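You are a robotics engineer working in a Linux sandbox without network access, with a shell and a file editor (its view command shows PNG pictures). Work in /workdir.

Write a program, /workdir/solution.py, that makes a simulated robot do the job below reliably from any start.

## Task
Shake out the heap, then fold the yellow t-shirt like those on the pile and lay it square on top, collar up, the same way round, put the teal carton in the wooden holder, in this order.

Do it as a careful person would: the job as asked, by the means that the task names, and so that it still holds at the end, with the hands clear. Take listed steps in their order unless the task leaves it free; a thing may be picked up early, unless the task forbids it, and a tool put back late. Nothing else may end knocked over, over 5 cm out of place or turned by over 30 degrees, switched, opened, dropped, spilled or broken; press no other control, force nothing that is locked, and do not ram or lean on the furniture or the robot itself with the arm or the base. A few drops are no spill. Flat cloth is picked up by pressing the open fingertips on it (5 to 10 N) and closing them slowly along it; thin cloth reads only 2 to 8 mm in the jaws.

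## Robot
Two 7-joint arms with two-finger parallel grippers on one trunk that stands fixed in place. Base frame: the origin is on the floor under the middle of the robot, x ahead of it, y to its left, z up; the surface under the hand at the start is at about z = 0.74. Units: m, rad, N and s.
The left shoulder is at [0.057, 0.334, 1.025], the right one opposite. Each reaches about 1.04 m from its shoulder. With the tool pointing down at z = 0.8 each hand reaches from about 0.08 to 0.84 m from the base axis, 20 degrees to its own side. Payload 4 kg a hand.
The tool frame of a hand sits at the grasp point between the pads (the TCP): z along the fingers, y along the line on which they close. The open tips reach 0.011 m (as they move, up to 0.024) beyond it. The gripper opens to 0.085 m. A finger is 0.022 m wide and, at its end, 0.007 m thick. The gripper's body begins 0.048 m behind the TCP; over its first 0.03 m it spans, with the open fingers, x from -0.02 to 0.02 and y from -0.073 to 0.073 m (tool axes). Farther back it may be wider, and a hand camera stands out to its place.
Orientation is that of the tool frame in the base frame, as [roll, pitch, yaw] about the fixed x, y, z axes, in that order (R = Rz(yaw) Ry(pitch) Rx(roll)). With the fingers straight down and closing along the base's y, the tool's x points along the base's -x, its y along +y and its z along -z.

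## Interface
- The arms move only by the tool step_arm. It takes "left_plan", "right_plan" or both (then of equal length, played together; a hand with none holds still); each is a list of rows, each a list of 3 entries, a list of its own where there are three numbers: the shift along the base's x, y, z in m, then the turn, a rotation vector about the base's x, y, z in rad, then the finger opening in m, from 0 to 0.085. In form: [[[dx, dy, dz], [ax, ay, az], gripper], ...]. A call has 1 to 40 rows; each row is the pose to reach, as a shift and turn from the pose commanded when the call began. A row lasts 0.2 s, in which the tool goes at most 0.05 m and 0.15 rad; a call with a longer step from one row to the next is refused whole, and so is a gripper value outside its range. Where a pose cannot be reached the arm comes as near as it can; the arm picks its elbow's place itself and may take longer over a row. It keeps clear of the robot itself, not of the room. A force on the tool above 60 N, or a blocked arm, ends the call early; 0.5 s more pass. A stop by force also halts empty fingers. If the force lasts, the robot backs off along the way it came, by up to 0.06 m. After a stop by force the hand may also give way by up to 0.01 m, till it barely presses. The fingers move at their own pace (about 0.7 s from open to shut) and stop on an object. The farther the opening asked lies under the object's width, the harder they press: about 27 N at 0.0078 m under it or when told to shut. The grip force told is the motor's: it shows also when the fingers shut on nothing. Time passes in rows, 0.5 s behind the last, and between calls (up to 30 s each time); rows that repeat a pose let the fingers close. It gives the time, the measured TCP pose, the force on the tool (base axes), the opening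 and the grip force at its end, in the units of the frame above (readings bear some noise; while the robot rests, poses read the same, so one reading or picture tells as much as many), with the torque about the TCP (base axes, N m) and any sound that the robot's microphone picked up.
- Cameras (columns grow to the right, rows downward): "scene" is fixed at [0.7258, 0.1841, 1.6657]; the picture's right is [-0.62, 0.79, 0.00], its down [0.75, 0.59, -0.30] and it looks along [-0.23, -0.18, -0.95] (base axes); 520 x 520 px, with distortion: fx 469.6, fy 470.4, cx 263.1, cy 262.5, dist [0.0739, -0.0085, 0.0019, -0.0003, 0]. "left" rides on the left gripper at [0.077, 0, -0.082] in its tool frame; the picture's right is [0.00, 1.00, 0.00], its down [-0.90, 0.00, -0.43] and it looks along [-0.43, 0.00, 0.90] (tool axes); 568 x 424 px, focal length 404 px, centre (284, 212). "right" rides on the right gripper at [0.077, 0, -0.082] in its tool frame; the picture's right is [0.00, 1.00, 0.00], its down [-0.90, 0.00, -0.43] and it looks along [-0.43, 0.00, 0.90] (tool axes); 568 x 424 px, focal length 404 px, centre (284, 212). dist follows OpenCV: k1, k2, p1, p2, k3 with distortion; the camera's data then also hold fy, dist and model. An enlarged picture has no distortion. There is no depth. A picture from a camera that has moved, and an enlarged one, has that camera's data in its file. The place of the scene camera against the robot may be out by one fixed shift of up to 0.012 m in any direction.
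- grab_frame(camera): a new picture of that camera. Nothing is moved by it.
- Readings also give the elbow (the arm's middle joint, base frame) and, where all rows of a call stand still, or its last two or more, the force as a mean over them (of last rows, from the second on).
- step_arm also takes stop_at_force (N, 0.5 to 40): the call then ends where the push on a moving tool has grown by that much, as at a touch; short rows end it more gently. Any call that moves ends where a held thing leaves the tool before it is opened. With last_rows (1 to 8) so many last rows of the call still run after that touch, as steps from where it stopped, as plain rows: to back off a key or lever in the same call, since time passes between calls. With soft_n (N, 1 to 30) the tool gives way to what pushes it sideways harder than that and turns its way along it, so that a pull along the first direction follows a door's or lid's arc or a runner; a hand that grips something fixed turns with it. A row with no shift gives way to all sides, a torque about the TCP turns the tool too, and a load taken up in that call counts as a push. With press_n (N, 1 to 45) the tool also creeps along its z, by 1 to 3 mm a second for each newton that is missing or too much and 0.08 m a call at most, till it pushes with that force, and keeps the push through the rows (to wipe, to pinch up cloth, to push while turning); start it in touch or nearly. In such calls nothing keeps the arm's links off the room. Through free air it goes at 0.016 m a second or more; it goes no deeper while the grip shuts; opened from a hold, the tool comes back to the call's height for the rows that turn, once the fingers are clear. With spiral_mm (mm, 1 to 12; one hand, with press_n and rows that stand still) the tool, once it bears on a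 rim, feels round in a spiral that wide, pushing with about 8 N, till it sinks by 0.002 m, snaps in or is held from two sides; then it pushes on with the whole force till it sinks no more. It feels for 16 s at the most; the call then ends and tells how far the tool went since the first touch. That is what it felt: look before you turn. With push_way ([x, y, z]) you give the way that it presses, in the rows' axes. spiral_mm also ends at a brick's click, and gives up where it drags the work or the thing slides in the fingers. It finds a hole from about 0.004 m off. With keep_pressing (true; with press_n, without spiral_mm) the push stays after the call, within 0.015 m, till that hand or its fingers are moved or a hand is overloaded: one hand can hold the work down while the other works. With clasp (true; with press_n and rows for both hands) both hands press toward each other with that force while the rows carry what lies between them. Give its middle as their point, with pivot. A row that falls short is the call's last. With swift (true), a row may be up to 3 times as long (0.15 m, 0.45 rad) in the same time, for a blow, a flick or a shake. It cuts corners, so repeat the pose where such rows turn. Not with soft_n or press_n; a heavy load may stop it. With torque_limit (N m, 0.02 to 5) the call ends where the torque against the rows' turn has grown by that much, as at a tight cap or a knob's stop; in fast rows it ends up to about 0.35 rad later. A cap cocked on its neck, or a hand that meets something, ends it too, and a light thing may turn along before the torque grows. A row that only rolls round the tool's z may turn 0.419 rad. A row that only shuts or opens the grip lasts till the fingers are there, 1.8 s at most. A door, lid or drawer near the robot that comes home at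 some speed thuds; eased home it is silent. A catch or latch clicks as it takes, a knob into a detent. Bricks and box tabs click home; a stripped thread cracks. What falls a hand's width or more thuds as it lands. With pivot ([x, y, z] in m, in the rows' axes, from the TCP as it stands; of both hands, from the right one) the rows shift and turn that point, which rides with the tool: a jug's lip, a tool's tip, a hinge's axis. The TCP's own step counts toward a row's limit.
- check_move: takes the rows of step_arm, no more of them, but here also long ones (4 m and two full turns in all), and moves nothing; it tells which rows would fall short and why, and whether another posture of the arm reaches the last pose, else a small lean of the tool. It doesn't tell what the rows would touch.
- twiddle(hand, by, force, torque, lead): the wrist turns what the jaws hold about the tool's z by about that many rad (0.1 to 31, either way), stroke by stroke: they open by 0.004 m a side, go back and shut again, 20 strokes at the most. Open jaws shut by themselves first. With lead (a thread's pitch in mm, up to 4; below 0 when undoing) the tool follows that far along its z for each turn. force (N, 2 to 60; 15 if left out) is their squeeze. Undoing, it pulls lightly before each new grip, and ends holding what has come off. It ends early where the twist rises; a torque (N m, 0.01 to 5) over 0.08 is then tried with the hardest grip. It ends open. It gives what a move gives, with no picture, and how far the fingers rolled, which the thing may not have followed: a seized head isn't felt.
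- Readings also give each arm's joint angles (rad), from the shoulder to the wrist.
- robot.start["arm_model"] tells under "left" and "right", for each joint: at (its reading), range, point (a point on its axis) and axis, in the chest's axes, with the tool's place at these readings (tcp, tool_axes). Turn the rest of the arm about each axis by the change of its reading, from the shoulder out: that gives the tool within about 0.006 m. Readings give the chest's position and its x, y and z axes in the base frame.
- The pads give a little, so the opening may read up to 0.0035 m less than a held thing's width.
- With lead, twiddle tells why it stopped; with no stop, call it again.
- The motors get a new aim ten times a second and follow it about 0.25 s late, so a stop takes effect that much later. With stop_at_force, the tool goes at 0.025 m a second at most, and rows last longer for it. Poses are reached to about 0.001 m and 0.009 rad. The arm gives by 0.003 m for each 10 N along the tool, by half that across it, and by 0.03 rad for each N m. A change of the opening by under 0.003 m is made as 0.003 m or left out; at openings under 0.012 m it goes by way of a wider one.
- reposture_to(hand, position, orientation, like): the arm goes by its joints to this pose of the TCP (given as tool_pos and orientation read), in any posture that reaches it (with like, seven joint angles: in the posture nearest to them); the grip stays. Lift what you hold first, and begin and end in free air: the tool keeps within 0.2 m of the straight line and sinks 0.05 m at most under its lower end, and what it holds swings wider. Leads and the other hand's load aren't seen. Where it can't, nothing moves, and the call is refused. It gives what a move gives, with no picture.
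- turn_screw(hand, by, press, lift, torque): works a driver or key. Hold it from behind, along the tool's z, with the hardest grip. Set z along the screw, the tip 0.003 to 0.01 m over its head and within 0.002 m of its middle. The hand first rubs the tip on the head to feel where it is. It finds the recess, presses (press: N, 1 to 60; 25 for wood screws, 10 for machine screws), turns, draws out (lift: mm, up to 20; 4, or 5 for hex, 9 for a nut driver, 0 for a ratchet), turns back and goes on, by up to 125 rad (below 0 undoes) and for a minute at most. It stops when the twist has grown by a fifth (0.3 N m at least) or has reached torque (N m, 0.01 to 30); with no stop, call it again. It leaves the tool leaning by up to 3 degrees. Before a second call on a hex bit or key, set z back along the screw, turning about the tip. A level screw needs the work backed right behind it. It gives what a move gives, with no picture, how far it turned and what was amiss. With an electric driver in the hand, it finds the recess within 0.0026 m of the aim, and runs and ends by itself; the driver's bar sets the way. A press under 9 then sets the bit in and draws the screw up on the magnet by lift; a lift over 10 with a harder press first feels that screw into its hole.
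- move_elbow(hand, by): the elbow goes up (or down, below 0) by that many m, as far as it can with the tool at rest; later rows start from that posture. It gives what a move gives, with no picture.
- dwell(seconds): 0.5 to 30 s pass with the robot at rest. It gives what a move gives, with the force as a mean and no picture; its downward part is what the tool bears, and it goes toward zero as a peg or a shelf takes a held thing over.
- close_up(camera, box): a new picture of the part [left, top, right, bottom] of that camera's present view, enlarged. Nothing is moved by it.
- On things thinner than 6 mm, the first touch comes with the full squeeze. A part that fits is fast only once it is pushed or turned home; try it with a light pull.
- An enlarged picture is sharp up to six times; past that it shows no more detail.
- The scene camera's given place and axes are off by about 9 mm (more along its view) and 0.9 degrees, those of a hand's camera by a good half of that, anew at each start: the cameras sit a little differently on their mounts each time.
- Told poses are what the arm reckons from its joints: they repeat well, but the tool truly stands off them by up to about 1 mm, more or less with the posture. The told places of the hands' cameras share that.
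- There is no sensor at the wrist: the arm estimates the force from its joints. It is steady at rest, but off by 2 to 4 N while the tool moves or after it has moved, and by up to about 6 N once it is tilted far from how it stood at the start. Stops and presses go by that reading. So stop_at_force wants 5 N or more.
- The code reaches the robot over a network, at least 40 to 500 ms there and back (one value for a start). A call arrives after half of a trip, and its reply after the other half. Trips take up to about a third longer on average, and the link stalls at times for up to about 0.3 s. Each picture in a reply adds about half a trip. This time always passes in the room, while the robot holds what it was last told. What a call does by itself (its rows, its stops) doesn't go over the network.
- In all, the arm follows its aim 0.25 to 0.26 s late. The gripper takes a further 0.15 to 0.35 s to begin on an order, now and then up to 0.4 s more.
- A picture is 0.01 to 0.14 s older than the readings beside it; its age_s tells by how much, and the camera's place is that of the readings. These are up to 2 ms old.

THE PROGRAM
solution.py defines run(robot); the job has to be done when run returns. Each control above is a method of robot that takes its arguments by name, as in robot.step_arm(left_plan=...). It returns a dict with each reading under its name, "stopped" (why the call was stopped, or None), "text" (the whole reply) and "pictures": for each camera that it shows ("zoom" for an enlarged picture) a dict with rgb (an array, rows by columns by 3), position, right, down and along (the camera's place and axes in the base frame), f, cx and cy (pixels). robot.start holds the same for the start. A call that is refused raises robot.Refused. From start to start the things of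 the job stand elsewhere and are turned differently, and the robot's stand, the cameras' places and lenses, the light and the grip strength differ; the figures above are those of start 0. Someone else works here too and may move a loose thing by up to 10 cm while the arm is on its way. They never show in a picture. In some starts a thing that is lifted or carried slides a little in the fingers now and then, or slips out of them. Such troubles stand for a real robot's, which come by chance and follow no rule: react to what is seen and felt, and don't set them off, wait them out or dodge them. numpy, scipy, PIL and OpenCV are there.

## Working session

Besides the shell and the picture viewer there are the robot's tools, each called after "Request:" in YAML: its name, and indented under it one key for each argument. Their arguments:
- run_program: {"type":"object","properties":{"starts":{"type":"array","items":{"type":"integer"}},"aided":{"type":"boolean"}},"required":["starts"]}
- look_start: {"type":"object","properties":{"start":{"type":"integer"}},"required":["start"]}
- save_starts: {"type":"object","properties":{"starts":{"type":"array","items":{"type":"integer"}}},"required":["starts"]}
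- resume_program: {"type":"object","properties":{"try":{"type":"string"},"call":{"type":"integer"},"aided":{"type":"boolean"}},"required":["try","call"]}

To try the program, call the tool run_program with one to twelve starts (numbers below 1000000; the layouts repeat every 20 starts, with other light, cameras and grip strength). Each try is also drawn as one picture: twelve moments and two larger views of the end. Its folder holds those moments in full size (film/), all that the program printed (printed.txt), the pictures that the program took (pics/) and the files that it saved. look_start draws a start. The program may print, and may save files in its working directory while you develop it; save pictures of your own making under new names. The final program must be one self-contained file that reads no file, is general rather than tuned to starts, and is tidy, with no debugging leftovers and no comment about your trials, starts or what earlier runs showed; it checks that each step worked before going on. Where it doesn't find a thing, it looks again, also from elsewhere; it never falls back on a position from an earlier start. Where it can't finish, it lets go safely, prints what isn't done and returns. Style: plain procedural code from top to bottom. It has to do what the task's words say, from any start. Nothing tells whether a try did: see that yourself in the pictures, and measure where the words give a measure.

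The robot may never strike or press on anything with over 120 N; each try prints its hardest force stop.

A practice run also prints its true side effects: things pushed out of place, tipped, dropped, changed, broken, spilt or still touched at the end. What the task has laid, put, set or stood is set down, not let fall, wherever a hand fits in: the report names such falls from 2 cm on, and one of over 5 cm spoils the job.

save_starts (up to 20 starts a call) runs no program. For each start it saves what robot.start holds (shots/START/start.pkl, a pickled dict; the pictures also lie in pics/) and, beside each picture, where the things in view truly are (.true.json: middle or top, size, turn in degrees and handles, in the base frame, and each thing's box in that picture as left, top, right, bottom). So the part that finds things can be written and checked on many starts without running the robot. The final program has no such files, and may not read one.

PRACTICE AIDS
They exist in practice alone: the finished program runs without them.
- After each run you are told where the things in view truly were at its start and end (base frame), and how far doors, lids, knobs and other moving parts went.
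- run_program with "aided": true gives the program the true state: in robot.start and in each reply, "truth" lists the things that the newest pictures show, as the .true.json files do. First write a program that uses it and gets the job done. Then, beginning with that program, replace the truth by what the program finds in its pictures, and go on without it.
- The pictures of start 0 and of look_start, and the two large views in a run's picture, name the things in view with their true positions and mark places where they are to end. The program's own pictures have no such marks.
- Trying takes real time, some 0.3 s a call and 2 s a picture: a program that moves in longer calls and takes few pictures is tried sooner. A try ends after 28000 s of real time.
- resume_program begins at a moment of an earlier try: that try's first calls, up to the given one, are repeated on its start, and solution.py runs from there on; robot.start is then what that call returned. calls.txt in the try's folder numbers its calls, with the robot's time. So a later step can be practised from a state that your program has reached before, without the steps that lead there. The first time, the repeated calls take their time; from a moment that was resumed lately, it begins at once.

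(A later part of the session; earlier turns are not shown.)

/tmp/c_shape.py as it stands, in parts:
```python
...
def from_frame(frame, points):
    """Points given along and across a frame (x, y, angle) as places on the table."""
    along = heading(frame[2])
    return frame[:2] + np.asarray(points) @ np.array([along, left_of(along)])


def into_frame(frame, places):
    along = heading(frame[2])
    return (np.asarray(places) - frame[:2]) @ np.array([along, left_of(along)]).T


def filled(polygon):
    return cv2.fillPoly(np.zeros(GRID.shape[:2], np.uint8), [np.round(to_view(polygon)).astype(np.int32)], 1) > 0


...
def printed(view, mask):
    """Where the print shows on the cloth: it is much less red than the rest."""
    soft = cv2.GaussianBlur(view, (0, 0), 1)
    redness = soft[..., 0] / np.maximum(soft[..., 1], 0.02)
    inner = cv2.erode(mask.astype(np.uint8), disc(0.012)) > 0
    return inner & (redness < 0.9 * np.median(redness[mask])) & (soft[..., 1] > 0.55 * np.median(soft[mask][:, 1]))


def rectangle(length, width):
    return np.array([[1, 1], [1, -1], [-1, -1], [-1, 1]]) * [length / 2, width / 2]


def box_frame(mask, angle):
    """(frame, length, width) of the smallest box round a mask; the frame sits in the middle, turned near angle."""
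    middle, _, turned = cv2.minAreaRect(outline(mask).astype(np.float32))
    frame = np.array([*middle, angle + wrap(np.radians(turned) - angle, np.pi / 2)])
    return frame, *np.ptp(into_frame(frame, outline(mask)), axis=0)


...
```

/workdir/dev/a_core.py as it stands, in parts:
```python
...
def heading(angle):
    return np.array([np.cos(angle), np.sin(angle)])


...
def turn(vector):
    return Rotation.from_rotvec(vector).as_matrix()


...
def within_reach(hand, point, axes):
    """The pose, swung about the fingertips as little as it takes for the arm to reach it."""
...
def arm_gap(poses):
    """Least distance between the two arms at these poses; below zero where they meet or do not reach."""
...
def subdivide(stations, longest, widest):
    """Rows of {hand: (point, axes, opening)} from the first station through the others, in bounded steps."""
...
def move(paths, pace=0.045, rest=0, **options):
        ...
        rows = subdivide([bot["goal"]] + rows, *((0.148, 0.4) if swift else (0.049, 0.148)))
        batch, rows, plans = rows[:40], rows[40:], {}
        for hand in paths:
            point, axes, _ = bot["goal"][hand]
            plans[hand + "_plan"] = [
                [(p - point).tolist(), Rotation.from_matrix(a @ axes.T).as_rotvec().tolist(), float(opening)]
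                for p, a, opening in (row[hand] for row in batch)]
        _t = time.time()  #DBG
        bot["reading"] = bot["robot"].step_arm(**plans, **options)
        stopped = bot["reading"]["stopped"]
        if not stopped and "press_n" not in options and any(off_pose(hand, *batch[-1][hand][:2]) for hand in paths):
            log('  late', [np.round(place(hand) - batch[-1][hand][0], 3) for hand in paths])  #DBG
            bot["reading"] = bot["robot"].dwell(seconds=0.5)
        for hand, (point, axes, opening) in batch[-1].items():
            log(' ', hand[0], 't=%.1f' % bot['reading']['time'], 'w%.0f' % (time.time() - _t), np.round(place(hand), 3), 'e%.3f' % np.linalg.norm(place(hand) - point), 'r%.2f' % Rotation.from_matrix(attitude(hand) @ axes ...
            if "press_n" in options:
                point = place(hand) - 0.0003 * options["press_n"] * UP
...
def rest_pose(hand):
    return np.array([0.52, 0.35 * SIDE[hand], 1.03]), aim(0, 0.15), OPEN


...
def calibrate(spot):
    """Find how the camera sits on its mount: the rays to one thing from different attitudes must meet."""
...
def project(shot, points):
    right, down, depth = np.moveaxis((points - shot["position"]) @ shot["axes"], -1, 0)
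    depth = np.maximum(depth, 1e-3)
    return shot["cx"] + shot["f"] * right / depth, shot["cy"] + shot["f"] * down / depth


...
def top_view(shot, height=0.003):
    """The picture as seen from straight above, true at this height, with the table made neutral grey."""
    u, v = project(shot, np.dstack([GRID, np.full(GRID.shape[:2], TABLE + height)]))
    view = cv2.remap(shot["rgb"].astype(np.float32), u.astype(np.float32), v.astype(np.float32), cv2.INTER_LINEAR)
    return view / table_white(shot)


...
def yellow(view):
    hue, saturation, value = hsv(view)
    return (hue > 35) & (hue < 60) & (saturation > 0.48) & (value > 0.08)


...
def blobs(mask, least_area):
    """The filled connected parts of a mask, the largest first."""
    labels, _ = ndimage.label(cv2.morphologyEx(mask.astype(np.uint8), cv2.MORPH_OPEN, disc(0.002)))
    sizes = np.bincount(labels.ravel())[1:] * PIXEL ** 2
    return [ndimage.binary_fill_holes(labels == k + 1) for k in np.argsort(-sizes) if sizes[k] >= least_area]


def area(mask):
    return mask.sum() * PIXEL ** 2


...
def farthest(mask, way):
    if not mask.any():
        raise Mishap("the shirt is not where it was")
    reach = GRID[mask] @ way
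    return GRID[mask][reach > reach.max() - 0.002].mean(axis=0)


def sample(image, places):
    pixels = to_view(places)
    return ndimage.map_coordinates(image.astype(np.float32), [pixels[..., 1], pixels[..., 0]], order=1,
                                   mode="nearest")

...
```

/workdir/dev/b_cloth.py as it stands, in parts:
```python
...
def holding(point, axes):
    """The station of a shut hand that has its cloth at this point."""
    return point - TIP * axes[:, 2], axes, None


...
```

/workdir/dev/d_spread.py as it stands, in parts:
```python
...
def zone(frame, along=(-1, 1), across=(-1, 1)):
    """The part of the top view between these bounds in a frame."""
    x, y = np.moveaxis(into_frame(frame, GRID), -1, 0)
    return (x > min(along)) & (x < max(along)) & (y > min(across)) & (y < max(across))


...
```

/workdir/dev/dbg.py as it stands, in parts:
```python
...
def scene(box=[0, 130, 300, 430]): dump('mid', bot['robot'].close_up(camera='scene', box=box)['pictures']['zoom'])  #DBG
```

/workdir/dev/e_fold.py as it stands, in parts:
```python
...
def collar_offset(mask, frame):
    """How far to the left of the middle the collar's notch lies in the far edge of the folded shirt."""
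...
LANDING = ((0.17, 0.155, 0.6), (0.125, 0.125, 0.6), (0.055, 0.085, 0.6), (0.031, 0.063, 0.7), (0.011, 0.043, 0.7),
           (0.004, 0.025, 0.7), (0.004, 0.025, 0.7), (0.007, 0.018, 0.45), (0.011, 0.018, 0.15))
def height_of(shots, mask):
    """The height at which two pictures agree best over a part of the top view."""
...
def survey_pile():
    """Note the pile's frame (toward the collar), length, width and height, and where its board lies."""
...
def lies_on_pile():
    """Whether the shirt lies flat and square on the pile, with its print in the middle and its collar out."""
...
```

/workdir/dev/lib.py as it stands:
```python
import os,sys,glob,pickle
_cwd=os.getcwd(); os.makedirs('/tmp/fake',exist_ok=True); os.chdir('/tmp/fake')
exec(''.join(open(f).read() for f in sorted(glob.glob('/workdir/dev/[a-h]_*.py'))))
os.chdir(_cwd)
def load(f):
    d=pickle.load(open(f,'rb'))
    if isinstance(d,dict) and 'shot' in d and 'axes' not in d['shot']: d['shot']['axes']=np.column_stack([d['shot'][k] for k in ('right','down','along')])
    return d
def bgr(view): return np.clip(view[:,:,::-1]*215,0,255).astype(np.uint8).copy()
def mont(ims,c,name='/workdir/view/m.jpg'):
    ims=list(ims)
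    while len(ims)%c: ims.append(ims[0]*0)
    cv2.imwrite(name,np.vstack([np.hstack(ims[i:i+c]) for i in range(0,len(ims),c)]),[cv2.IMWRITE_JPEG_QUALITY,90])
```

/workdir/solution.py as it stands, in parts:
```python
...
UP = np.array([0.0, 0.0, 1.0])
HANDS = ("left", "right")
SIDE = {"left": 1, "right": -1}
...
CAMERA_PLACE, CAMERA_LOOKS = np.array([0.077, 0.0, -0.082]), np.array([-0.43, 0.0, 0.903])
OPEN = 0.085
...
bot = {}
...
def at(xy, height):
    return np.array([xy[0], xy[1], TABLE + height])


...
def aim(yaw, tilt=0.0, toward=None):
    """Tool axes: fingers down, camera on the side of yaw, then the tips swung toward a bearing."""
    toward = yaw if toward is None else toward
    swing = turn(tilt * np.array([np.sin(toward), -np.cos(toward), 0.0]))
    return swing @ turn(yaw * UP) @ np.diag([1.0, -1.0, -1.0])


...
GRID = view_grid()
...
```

View /workdir/runs/045_start101/film.png

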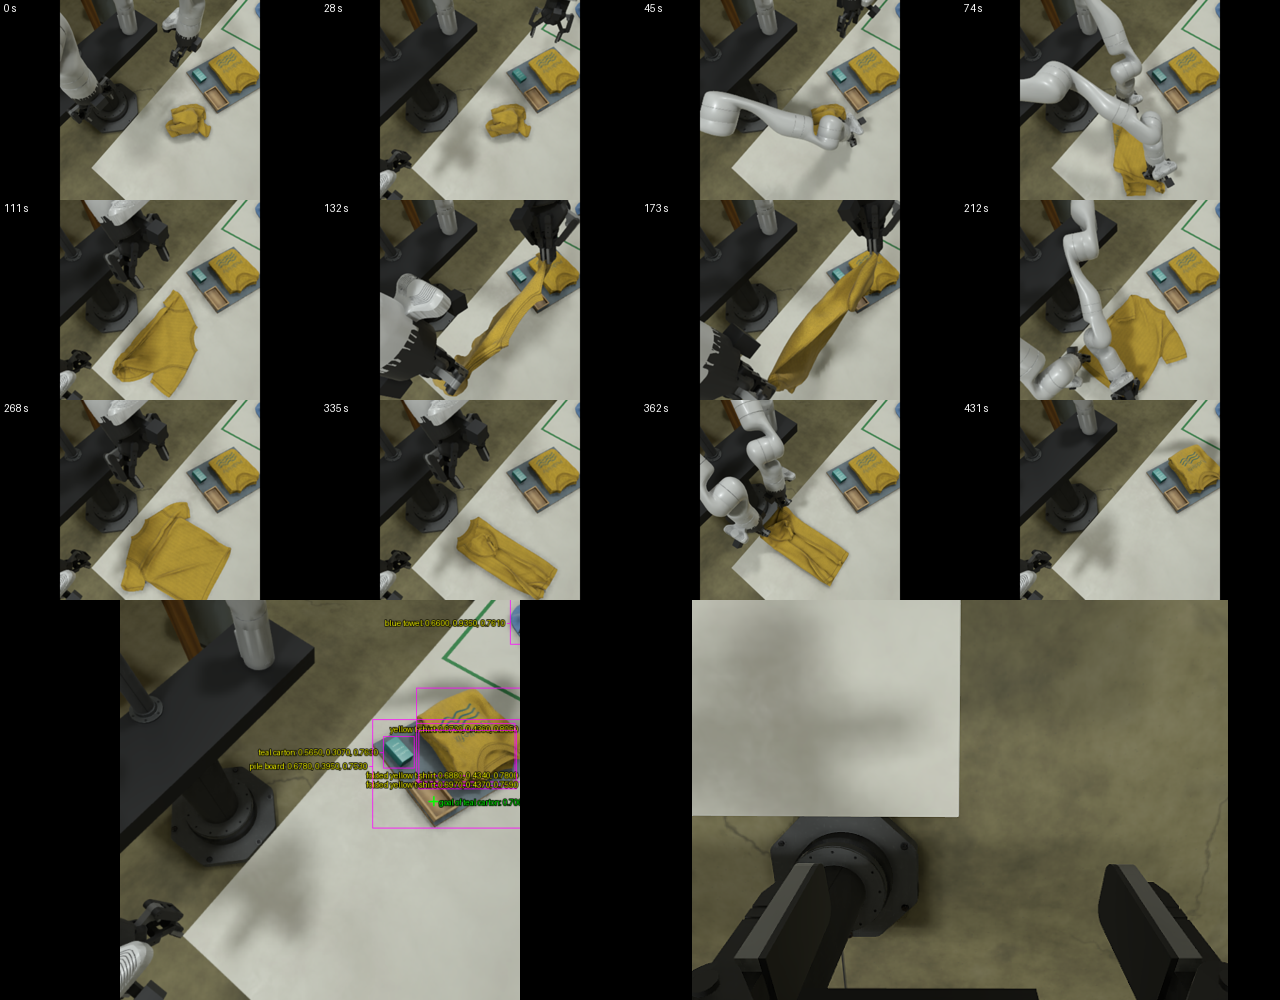

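```bash
cd /workdir; cat runs/045_start101/pics/006_left.json; echo; cat > dev/un.py <<'EOF'
exec(open('/workdir/dev/lib.py').read())
import json,re
def rawshot(f):
    j=json.load(open(f[:-4]+'.json')); rgb=cv2.imread(f)[:,:,::-1].copy()
    j=j.get('camera',j) if isinstance(j.get('camera'),dict) else j
    return dict(rgb=rgb,position=np.array(j['position']),right=np.array(j['right']),down=np.array(j['down']),along=np.array(j['along']),f=j['f'],cx=j['cx'],cy=j['cy'])
def shotof(f,mount):
    s=rawshot(f); ax=np.column_stack([s['right'],s['down'],s['along']])
    m=mount*f.endswith('left.png')
    return {**s,'position':s['position']+ax@m[:3],'axes':ax@turn(m[3:])}
def lefts(d): return sorted(glob.glob(d+'/pics/*_left.png'),key=lambda f:int(os.path.basename(f).split('_')[0]))[1:]
def mountof(d):
    c=d+'/mount.npy'
    if os.path.exists(c): return np.load(c)
    it=iter(lefts(d)[:6]); global look_from
    old=look_from; look_from=lambda *a,**k: shotof(next(it),np.zeros(6)); bot['mount']=np.zeros(6)
    calibrate(None); look_from=old; np.save(c,bot['mount']); return bot['mount']
def num(f): return int(os.path.basename(f).split('_')[0])
def dirs(run,starts=None):
    ds=sorted(glob.glob(f'/workdir/runs/{run}_start*'),key=lambda s:int(s.split('start')[1]))
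    return [d for d in ds if not starts or d.split('start')[1] in starts]
EOF
cat > dev/e33.py <<'EOF'
exec(open('/workdir/dev/un.py').read())
for pile in ([0.688,0.434,np.radians(-20)],[0.68,0.453,np.radians(-15)],[0.653,0.446,np.radians(-9)],[0.613,0.437,np.radians(10)]):
  pile=np.array(pile); top=0.051
  goal={}
  for hand in HANDS:
    toward=-SIDE[hand]*0.95; axes=aim(toward+SIDE[hand]*np.pi/2,0.8,toward)
    back,h,pitch=LANDING[-1]
    A=turn(pile[2]*UP)@turn([0,-pitch,0])@axes
    p,_,_=holding(at(from_frame(pile,[0.04-back,SIDE[hand]*0.085]),top+h),A)
    goal[hand]=(*within_reach(hand,p+0.014*UP-0.04*A[:,2]+0.09*UP,A),0.062)
  axes=aim(0,0.45); along=axes@CAMERA_LOOKS
  point=at(pile[:2]-[0.03,0.12],0)+0.5/along[2]*along-axes@CAMERA_PLACE
  def gaps(paths,goal):
    rows=[{h:(*within_reach(h,*p[:2]),p[2]) for h,p in r.items()} for r in subdivide([{h:goal[h] for h in paths},paths],0.09,0.26)]
    return np.round([arm_gap({**goal,**r}) for r in [{}]+rows],3)
  print(pile,goal['left'][0],goal['right'][0],point)
  print(' both',gaps({'left':(point,axes,OPEN),'right':rest_pose('right')},goal))
  print(' right',gaps({'right':rest_pose('right')},goal))
  print(' left',gaps({'left':rest_pose('left')},goal))
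  print(' rests',gaps({h:rest_pose(h) for h in HANDS},goal))
EOF
python3 dev/e33.py; cat runs/045_start104/calls.txt | awk '{print $1,$2,$4}' | tr '\n' ';' | sed 's/step_arm//g' | cut -c1-3000
```

```text
{"position": [0.61, 0.2982, 1.1999], "right": [0.9642, -0.2651, 0.0019], "down": [-0.2651, -0.9642, -0.0036], "along": [0.0028, 0.003, -1.0], "f": 404.2, "cx": 284.0, "cy": 212.0, "age_s": 0.034}
[ 0.688       0.434      -0.34906585] [0.72571258 0.54678681 0.95060324] [0.64507256 0.32191179 0.95059161] [0.62154232 0.314      1.13267099]
 both [0.189 0.24  0.281 0.322 0.364 0.406 0.449 0.493 0.538]
 right [0.189 0.274 0.358 0.424 0.487 0.538 0.547 0.548 0.548]
 left [ 0.189  0.127  0.066  0.033 -0.013]
 rests [0.189 0.242 0.285 0.329 0.374 0.42  0.466 0.512 0.548]
[ 0.68        0.453      -0.26179939] [0.70912705 0.56943946 0.95059161] [0.64700504 0.33759695 0.95059161] [0.61354232 0.333      1.13267099]
 both [0.19  0.246 0.29  0.333 0.376 0.42  0.464 0.509 0.548]
 right [0.19  0.277 0.365 0.432 0.488 0.54  0.547 0.548 0.548]
 left [ 0.19   0.129  0.066  0.031 -0.017]
 rests [0.19  0.245 0.291 0.334 0.378 0.423 0.468 0.513 0.548]
[ 0.653       0.446      -0.15707963] [0.66979626 0.56484619 0.95059161] [0.63224869 0.32778022 0.95059161] [0.58654232 0.326      1.13267099]
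 both [0.19  0.245 0.288 0.33  0.372 0.414 0.457 0.501 0.546]
 right [0.19  0.276 0.362 0.443 0.496 0.542 0.547 0.548 0.548]
 left [0.19  0.134 0.075 0.043 0.007]
 rests [0.19  0.247 0.293 0.337 0.38  0.425 0.469 0.514 0.548]
[0.613      0.437      0.17453293] [0.59018864 0.55483961 0.95059161] [0.63186785 0.31846504 0.95059161] [0.54654232 0.317      1.13267099]
 both [0.19  0.242 0.283 0.324 0.364 0.406 0.448 0.491 0.535]
 right [0.19  0.271 0.354 0.431 0.508 0.543 0.547 0.548 0.548]
 left [0.19  0.154 0.116 0.081 0.062 0.045]
 rests [0.19  0.247 0.292 0.336 0.38  0.424 0.469 0.514 0.548]
1 8.0 reposture_to;2 16.0 reposture_to;3 18.6 ;4 19.0 grab_frame;5 21.0 ;6 21.4 grab_frame;7 23.5 ;8 23.8 grab_frame;9 25.8 ;10 26.1 grab_frame;11 29.1 ;12 29.4 grab_frame;13 31.2 ;14 31.5 grab_frame;15 34.9 ;16 35.1 grab_frame;17 37.0 ;18 37.3 grab_frame;19 40.4 ;20 40.8 grab_frame;21 44.4 ;22 45.8 ;23 47.8 ;24 52.8 ;25 57.0 ;26 61.8 ;27 63.4 ;28 64.8 ;29 67.5 ;30 67.8 grab_frame;31 71.2 ;32 72.8 ;33 74.8 ;34 79.4 ;35 83.1 ;36 84.1 ;37 88.2 ;38 94.3 ;39 95.7 ;40 97.2 ;41 103.1 reposture_to;42 108.6 reposture_to;43 111.2 ;44 111.5 grab_frame;45 116.5 ;46 118.7 ;47 121.1 ;48 124.8 ;49 127.2 ;50 128.3 ;51 132.6 ;52 138.6 ;53 140.0 ;54 141.5 ;55 147.8 reposture_to;56 153.8 reposture_to;57 156.3 ;58 156.6 grab_frame;59 159.9 ;60 162.1 ;61 164.3 ;62 170.7 ;63 174.0 ;64 175.0 ;65 179.2 ;66 185.3 ;67 186.9 ;68 188.5 ;69 194.3 reposture_to;70 199.7 reposture_to;71 202.3 ;72 202.6 grab_frame;73 207.1 ;74 209.2 ;75 211.2 ;76 218.3 ;77 221.1 ;78 222.2 ;79 226.6 ;80 233.3 ;81 234.9 ;82 236.5 ;83 240.2 ;84 240.5 grab_frame;85 243.3 ;86 244.7 ;87 247.0 ;88 251.0 ;89 252.7 ;90 254.8 ;91 257.9 ;92 258.2 grab_frame;93 261.5 ;94 262.9 ;95 268.9 ;96 271.0 ;97 272.6 ;98 274.8 ;99 277.5 ;100 277.8 grab_frame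;101 281.6 ;102 283.1 ;103 289.0 ;104 292.2 ;105 293.9 ;106 295.4 ;107 301.6 reposture_to;108 304.4 ;109 304.7 grab_frame;110 308.2 ;111 310.4 ;112 312.6 ;113 316.6 ;114 318.1 ;115 320.3 ;116 323.2 ;117 323.5 grab_frame;118 327.2 ;119 328.6 ;120 334.6 ;121 334.9 grab_frame;122 336.6 ;123 338.2 ;124 342.2 ;125 348.1 ;126 352.2 ;127 357.2 ;128 358.8 ;129 360.4 ;130 362.6 ;131 362.9 grab_frame;132 367.4 ;133 368.8 ;134 371.0 ;135 376.0 ;136 380.6 ;137 381.6 ;138 385.7 ;139 391.8 ;140 393.4 ;141 394.9 ;142 400.6 reposture_to;143 408.9 reposture_to;144 411.5 ;145 411.8 grab_frame;146 415.6 ;147 418.2 ;148 419.9 ;149 421.6 ;150 424.3 ;151 424.5 grab_frame;152 427.7 ;153 429.3 ;154 431.2 ;155 433.0 ;156 435.5 ;157 435.8 grab_frame;158 439.3 ;159 441.5 ;160 443.8 ;161 449.8 ;162 452.8 ;163 453.8 ;164 457.9 ;165 463.9 ;166 465.4 ;167 466.9 ;168 473.1 reposture_to;169 478.4 reposture_to;170 481.0 ;171 481.3 grab_frame;172 485.5 ;173 487.6 ;174 490.2 ;175 494.1 ;176 496.8 ;177 497.8 ;178 501.9 ;179 508.0 ;180 509.4 ;181 511.1 ;182 514.8 ;183 515.0 grab_frame;184 518.0 ;185 519.4 ;186 521.6 ;187 525.7 ;188 527.3 ;189 529.5 ;190 531.8 ;191 532.1 grab_frame;192 535.5 ;193 536.9 ;194 539.1 ;195 540.5 ;196 542.1 ;197 544.3 ;198 547.6 ;199 547.9 grab_frame;200 551.3 ;201 552.7 ;202 555.6 ;203 556.8 ;204 558.4 ;205 559.9 ;206 562.9 ;207 563.2 grab_frame;208 566.4 ;209 567.8 ;210 570.4 ;211 573.7 ;212 575.7 ;213 577.9 ;214 581.0 ;215 581.3 grab_frame;216 585.0 ;217 586.4 ;218 588.2 ;219 591.4 ;220 594.7 ;221 596.9 ;222 601.9 reposture_to;223 604.6 ;224 604.9 grab_frame;225 608.0 ;226 609.4 ;227 612.2 ;228 612.5 grab_frame;229 614.5 ;230 614.8 grab_frame;231 618.9 ;232 620.5 ;233 621.9 ;234 625.2 ;235 625.6 grab_frame;236 627.4 ;237 627.6 grab_frame;238 630.7 ;239 631.0 grab_frame;24
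```

```bash
cd /workdir; cat > dev/judge.py <<'EOF'
exec(open('/workdir/dev/un.py').read())
# true-scale views of the finished piles; argv: run, then start:x,y,yaw of the true top shirt
ims=[]
for arg in sys.argv[2:]:
    st,pose=arg.split(':'); x,y,yaw=map(float,pose.split(',')); fr=np.array([x,y,np.radians(yaw+90)])
    d=dirs(sys.argv[1],[st])[0]; m=mountof(d); best=None
    for f in lefts(d)[::-1]:
        s=shotof(f,m); hit=s['position'][:2]+s['axes'][:2,2]*(0.74-s['position'][2])/s['axes'][2,2]
        if np.linalg.norm(hit-(fr[:2]-[0.03,0]))<0.025 and abs(s['position'][2]-1.24)<0.01: best=s; break
    if best is None: print(st,'no view'); continue
    a,b=np.mgrid[0.16:-0.16:-0.0008,0.16:-0.16:-0.0008]
    P=from_frame(fr,np.dstack([a,b])); u,v=project(best,np.dstack([P,np.full(a.shape,0.805)]))
    im=cv2.remap(best['rgb'],u.astype(np.float32),v.astype(np.float32),cv2.INTER_CUBIC)[:,:,::-1].copy()
    px=lambda q:tuple(np.round((0.16-np.array(q)[::-1])/0.0008).astype(int).tolist())
    for g,c in ((0,(255,0,0)),(0.015,(0,0,255)),(-0.025,(0,160,0))):
        cv2.rectangle(im,px([0.1145+g,0.0945+g]),px([-0.1145-g,-0.0945-g]),c,1)
    cv2.putText(im,f'{st} #{num(f)}/{num(lefts(d)[-1])}',(3,15),0,0.55,(0,0,255),2); ims.append(im)
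mont(ims,min(3 if len(ims) in(5,6,9) else 4,len(ims)))
EOF
python3 dev/judge.py 045 100:0.66,0.446,-95 102:0.624,0.422,-94 104:0.65,0.443,-95 107:0.614,0.412,-91 115:0.63,0.43,-84 116:0.613,0.436,-80 111:0.618,0.422,-93 114:0.675,0.424,-101 119:0.684,0.444,-104
```

```text
(no output)
```

View /workdir/view/m.jpg

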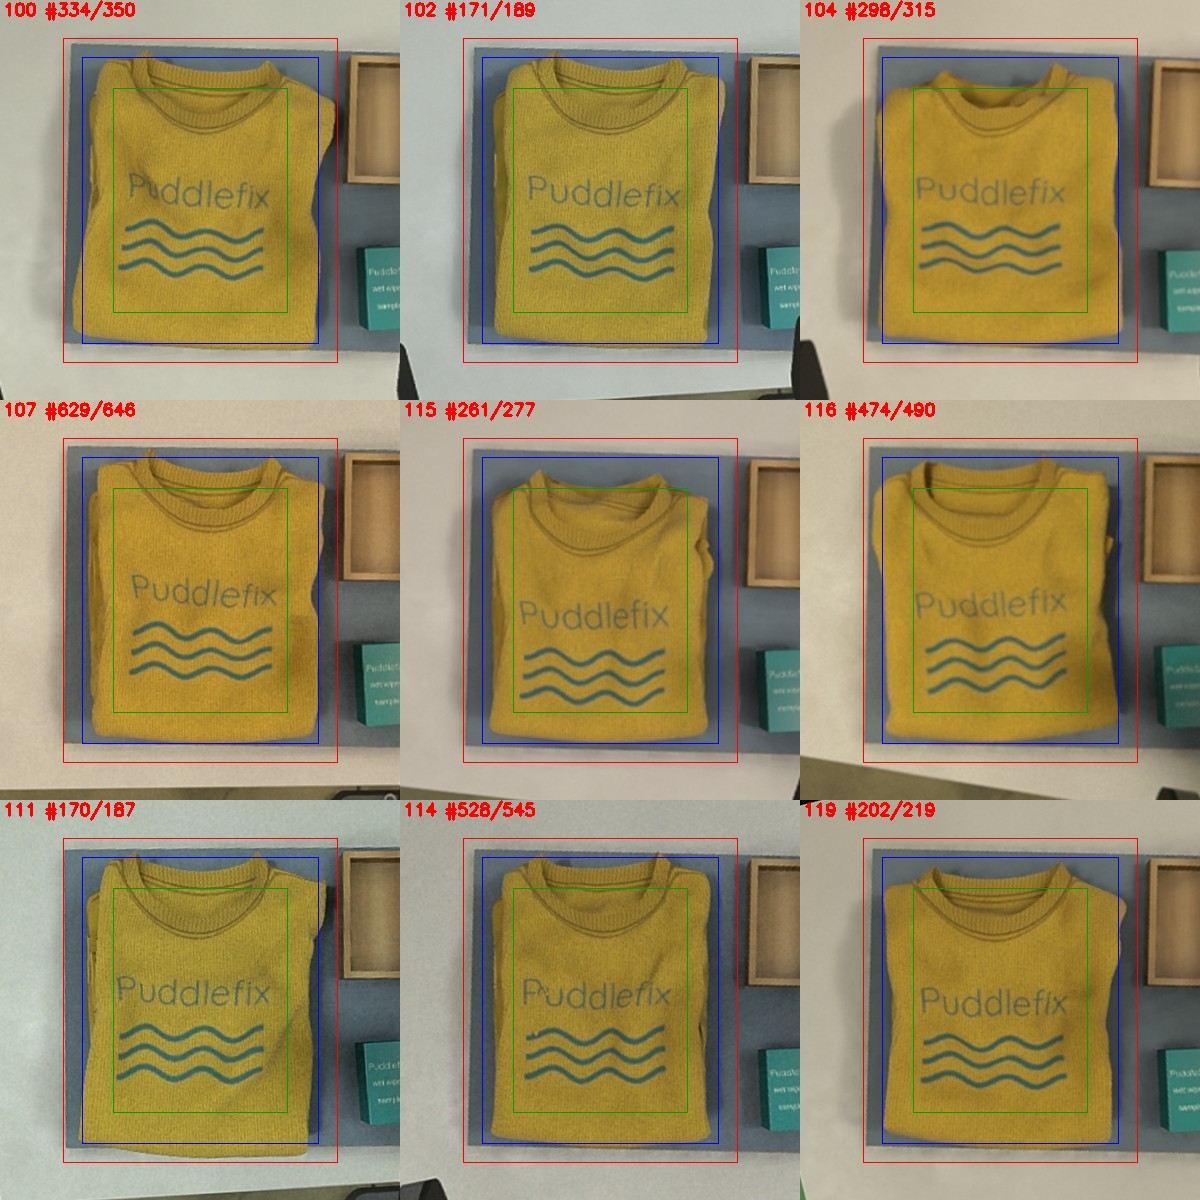

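```bash
cd /workdir; cat > dev/folded.py <<'EOF'
exec(open('/workdir/dev/un.py').read())
# every look at the folded package (the table look after a survey of the pile)
ims=[]
for d in dirs(sys.argv[1],sys.argv[2:]):
    m=mountof(d); fs=lefts(d)[6:]; S=[shotof(f,m) for f in fs]
    tab=[abs(s['position'][2]-1.36)<0.01 for s in S]; pil=[abs(s['position'][2]-1.24)<0.01 for s in S]
    it=iter(S[:2]); look_from=lambda *a,**k: next(it); survey_pile(); _,PL,PW,_=bot['pile']
    for k in range(3,len(S)):
        if tab[k] and pil[k-1] and pil[k-2] and not tab[k-3] or tab[k] and pil[k-1] and pil[k-2] and any(num(f) in range(num(fs[k-3]),num(fs[k])) for f in glob.glob(d+'/pics/*scene.png')):
            view=top_view(S[k],0.015); found=blobs(yellow(view)&~bot['board'],0.004)
            if not found: continue
            mask=found[0]; fr,L,W=box_frame(mask,0.0); co=collar_offset(mask,fr)
            ok=0.003<L-PL<0.031 and -0.014<W-PW<0.022 and area(mask)>=0.87*L*W and abs(co)<=0.019
            t=f"{d.split('start')[1]} #{num(fs[k])} dL {L-PL:.3f} dW {W-PW:.3f} fill {area(mask)/L/W:.2f} col {co:.3f} {'ok' if ok else 'NO'}"
            print(t)
            a,b=np.mgrid[0.16:-0.16:-0.00125,0.15:-0.15:-0.00125]
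            P=from_frame(fr,np.dstack([a,b])); u,v=project(S[k],np.dstack([P,np.full(a.shape,0.755)]))
            im=cv2.remap(S[k]['rgb'],u.astype(np.float32),v.astype(np.float32),cv2.INTER_CUBIC)[:,:,::-1].copy()
            cv2.putText(im,t.split(' dL')[0]+(' ok' if ok else ' NO'),(3,15),0,0.5,(0,0,255),2); ims.append(im)
mont(ims,6)
EOF
python3 dev/folded.py 045
```

```text
Traceback (most recent call last):
  File "/workdir/dev/folded.py", line 7, in <module>
    it=iter(S[:2]); look_from=lambda *a,**k: next(it); survey_pile(); _,PL,PW,_=bot['pile']
                                                       ~~~~~~~~~~~^^
  File "<string>", line 1104, in survey_pile
KeyError: 'truth'
```

View /workdir/view/m.jpg

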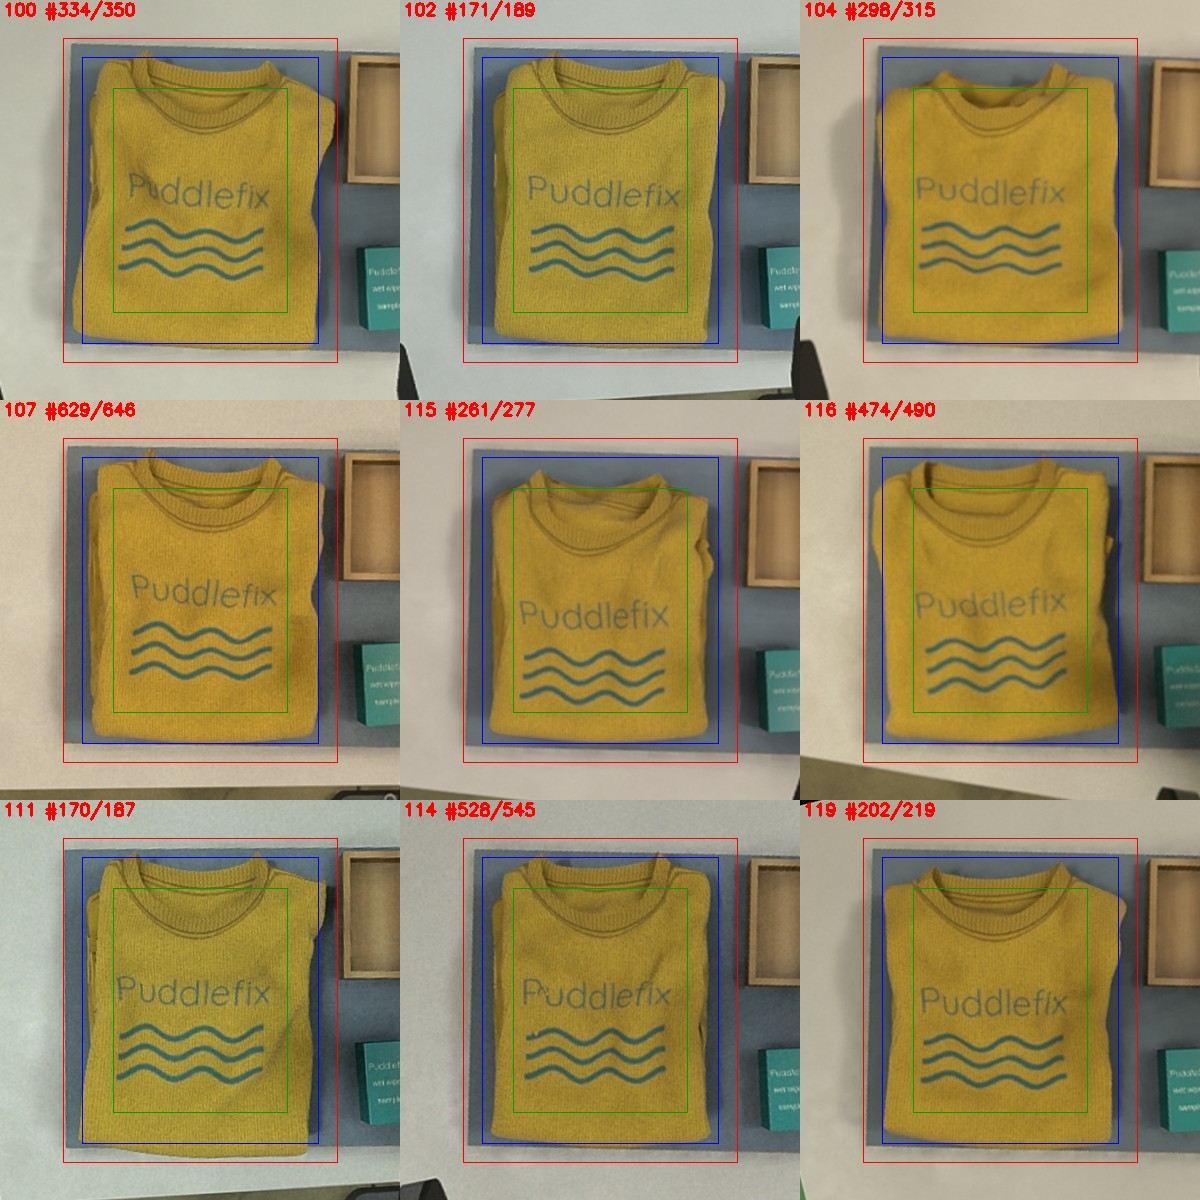

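```bash
cd /workdir; python3 - <<'EOF'
s=open('dev/un.py').read()
s=s.replace("exec(open('/workdir/dev/lib.py').read())","""exec(open('/workdir/dev/lib.py').read().replace("open(f).read() for f in sorted","''.join(l for l in open(f) if '#DBG' not in l) for f in sorted"))""",1)
open('dev/un.py','w').write(s)
EOF
python3 dev/folded.py 045
```

```text
100 #195 dL -0.001 dW 0.020 fill 0.90 col 0.000 NO
100 #318 dL 0.025 dW 0.007 fill 0.93 col 0.004 ok
101 #184 dL 0.017 dW -0.000 fill 0.92 col 0.008 ok
102 #151 dL 0.017 dW -0.014 fill 0.94 col -0.008 NO
103 #263 dL 0.020 dW 0.004 fill 0.91 col -0.004 ok
104 #282 dL 0.020 dW 0.009 fill 0.93 col -0.010 ok
107 #148 dL 0.012 dW -0.000 fill 0.92 col -0.020 NO
107 #305 dL 0.007 dW 0.021 fill 0.88 col 0.000 ok
107 #337 dL -0.029 dW 0.088 fill 0.69 col 0.014 NO
107 #476 dL 0.025 dW 0.001 fill 0.92 col -0.014 ok
107 #506 dL -0.037 dW 0.100 fill 0.77 col -0.034 NO
107 #614 dL 0.020 dW 0.002 fill 0.93 col 0.000 ok
111 #149 dL 0.022 dW 0.008 fill 0.90 col 0.006 ok
113 #311 dL 0.021 dW -0.007 fill 0.88 col -0.008 ok
114 #172 dL -0.000 dW -0.006 fill 0.87 col -0.038 NO
114 #349 dL 0.020 dW 0.017 fill 0.87 col 0.010 NO
114 #513 dL 0.019 dW -0.014 fill 0.91 col -0.004 NO
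115 #243 dL 0.002 dW -0.011 fill 0.88 col -0.010 NO
116 #177 dL -0.021 dW 0.071 fill 0.79 col -0.040 NO
116 #458 dL 0.005 dW 0.005 fill 0.93 col 0.000 ok
```

View /workdir/view/m.jpg

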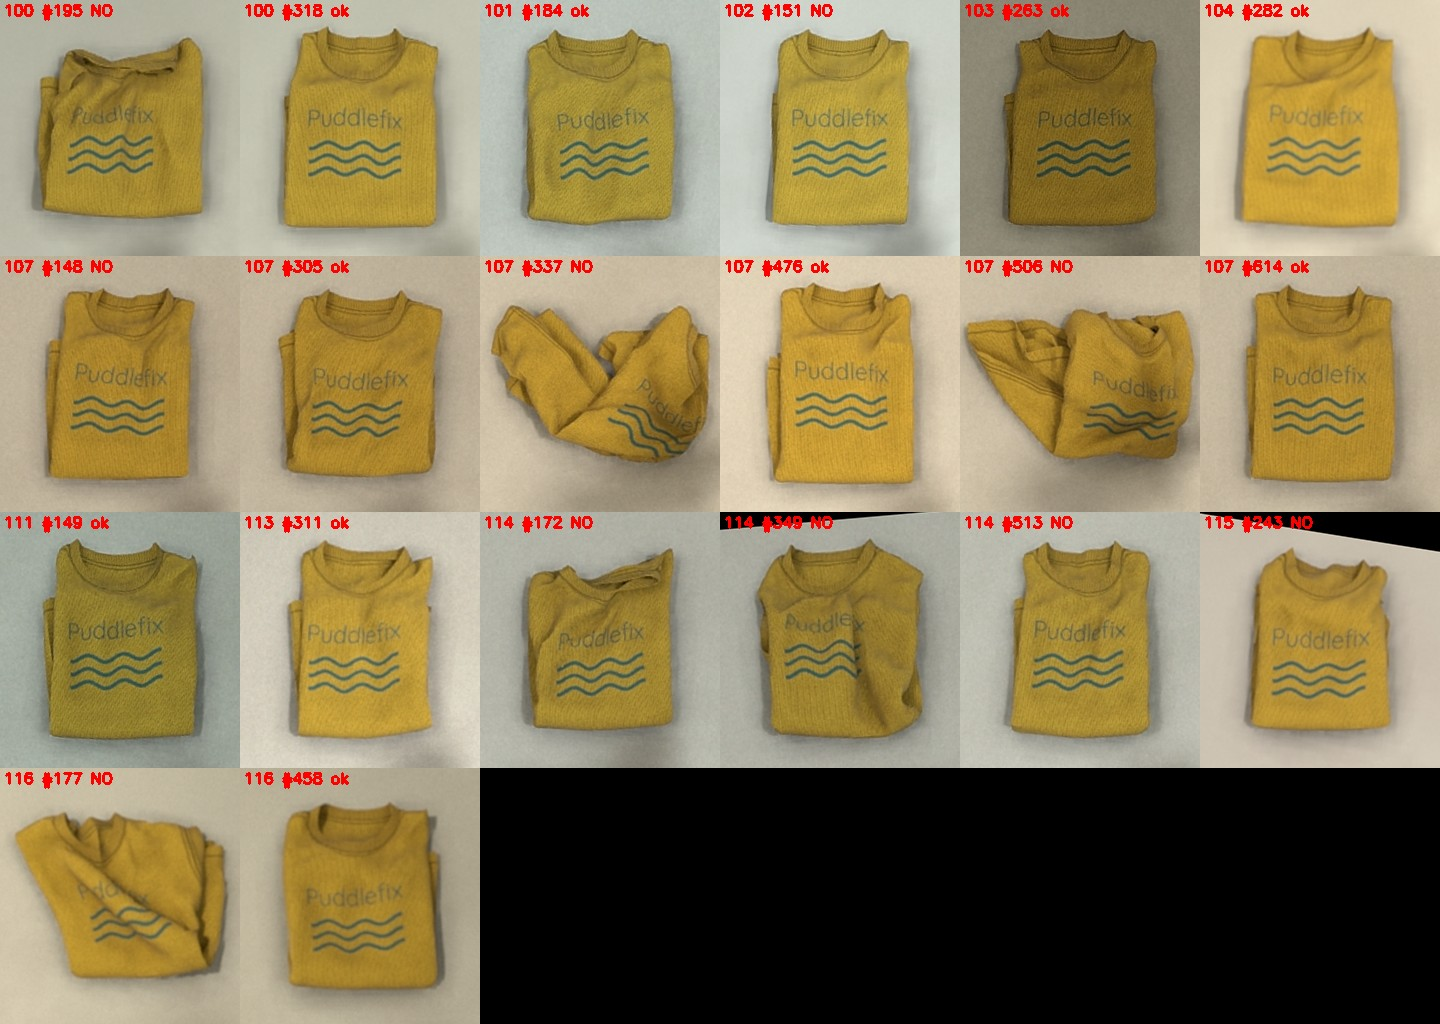

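```bash
cd /workdir; cat > dev/onpile.py <<'EOF'
exec(open('/workdir/dev/un.py').read())
ims=[]
for d in dirs(sys.argv[1],sys.argv[2:]):
    m=mountof(d); fs=lefts(d)[6:]; S=[shotof(f,m) for f in fs]
    tab=[abs(s['position'][2]-1.36)<0.01 for s in S]; pil=[abs(s['position'][2]-1.24)<0.01 for s in S]
    for k in range(3,len(S)-2):
        if tab[k] and pil[k-1] and pil[k-2] and not pil[k-3] and pil[k+1] and pil[k+2]:
            it=iter(S[k-2:k]); look_from=lambda *a,**k: next(it); survey_pile(); pile,length,width,top=bot['pile']
            shots=S[k+1:k+3]
            height = height_of(shots, filled(from_frame(pile, rectangle(length - 0.08, width - 0.06))))
            view = top_view(shots[1], top + 0.015)
            mask = next((mask for mask in blobs(yellow(view), 0.02) if sample(mask, pile[None, :2])[0] > 0.5), None)
            Q=into_frame(pile, GRID[mask]); beyond = (abs(Q) - [length / 2, width / 2]).max()
            along, across = into_frame(pile, GRID[printed(view, mask)].mean(axis=0))
            neck = into_frame(pile, farthest(mask & zone(pile, across=(across - 0.01, across + 0.01)), heading(pile[2])))[0]
            it=iter(shots); ok=lies_on_pile()
            t=f"{d.split('start')[1]} #{num(fs[k+2])}"
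            print(t,f"pile {length:.3f} {width:.3f} {top:.3f} | h {height-top:.3f} beyond {beyond:.3f} x {Q[:,0].min()+length/2:.3f} {Q[:,0].max()-length/2:.3f} y {Q[:,1].min()+width/2:.3f} {Q[:,1].max()-width/2:.3f} print {along:.3f} {across:.3f} neck {neck:.3f} {(neck-along)/length:.2f}",ok)
            a,b=np.mgrid[0.15:-0.15:-0.00105,0.15:-0.15:-0.00105]
            P=from_frame(pile,np.dstack([a,b])); u,v=project(shots[1],np.dstack([P,np.full(a.shape,0.805)]))
            im=cv2.remap(shots[1]['rgb'],u.astype(np.float32),v.astype(np.float32),cv2.INTER_CUBIC)[:,:,::-1].copy()
            px=lambda q:tuple(np.round((0.15-np.array(q)[::-1])/0.00105).astype(int).tolist())
            cv2.rectangle(im,px([length/2,width/2]),px([-length/2,-width/2]),(255,0,0),1)
            cv2.putText(im,t+(' ok' if ok else ' NO'),(3,15),0,0.5,(0,0,255),2); ims.append(im)
mont(ims,min(5,len(ims)))
EOF
python3 dev/onpile.py 045
```

```text
100 #334 pile 0.219 0.181 0.053 | h 0.020 beyond 0.016 x -0.008 0.005 y -0.016 0.007 print -0.041 0.005 neck 0.102 0.65 True
102 #171 pile 0.221 0.181 0.043 | h 0.036 beyond 0.009 x -0.007 0.009 y -0.008 -0.005 print -0.041 -0.002 neck 0.105 0.66 True
104 #298 pile 0.220 0.183 0.044 | h 0.033 beyond 0.009 x -0.006 -0.001 y -0.007 0.009 print -0.039 0.007 neck 0.092 0.59 True
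107 #322 pile 0.220 0.182 0.043 | h 0.038 beyond 0.022 x 0.000 0.002 y -0.022 0.006 print -0.052 0.006 neck 0.102 0.70 False
107 #492 pile 0.219 0.182 0.046 | h 0.036 beyond 0.006 x -0.006 -0.007 y -0.006 -0.004 print -0.036 -0.004 neck 0.093 0.59 False
107 #629 pile 0.220 0.182 0.045 | h 0.032 beyond 0.012 x -0.006 0.008 y -0.012 -0.006 print -0.043 -0.003 neck 0.104 0.67 True
111 #170 pile 0.221 0.182 0.046 | h 0.037 beyond 0.015 x -0.015 0.006 y -0.015 0.005 print -0.041 0.005 neck 0.104 0.65 True
114 #528 pile 0.220 0.183 0.043 | h 0.038 beyond 0.010 x -0.006 0.010 y 0.004 -0.004 print -0.042 0.005 neck 0.107 0.68 True
115 #261 pile 0.217 0.180 0.049 | h 0.036 beyond 0.001 x -0.001 -0.004 y 0.000 -0.004 print -0.058 0.004 neck 0.091 0.69 True
116 #474 pile 0.221 0.184 0.043 | h 0.032 beyond 0.009 x -0.004 0.004 y -0.005 0.009 print -0.052 0.002 neck 0.103 0.70 True
```

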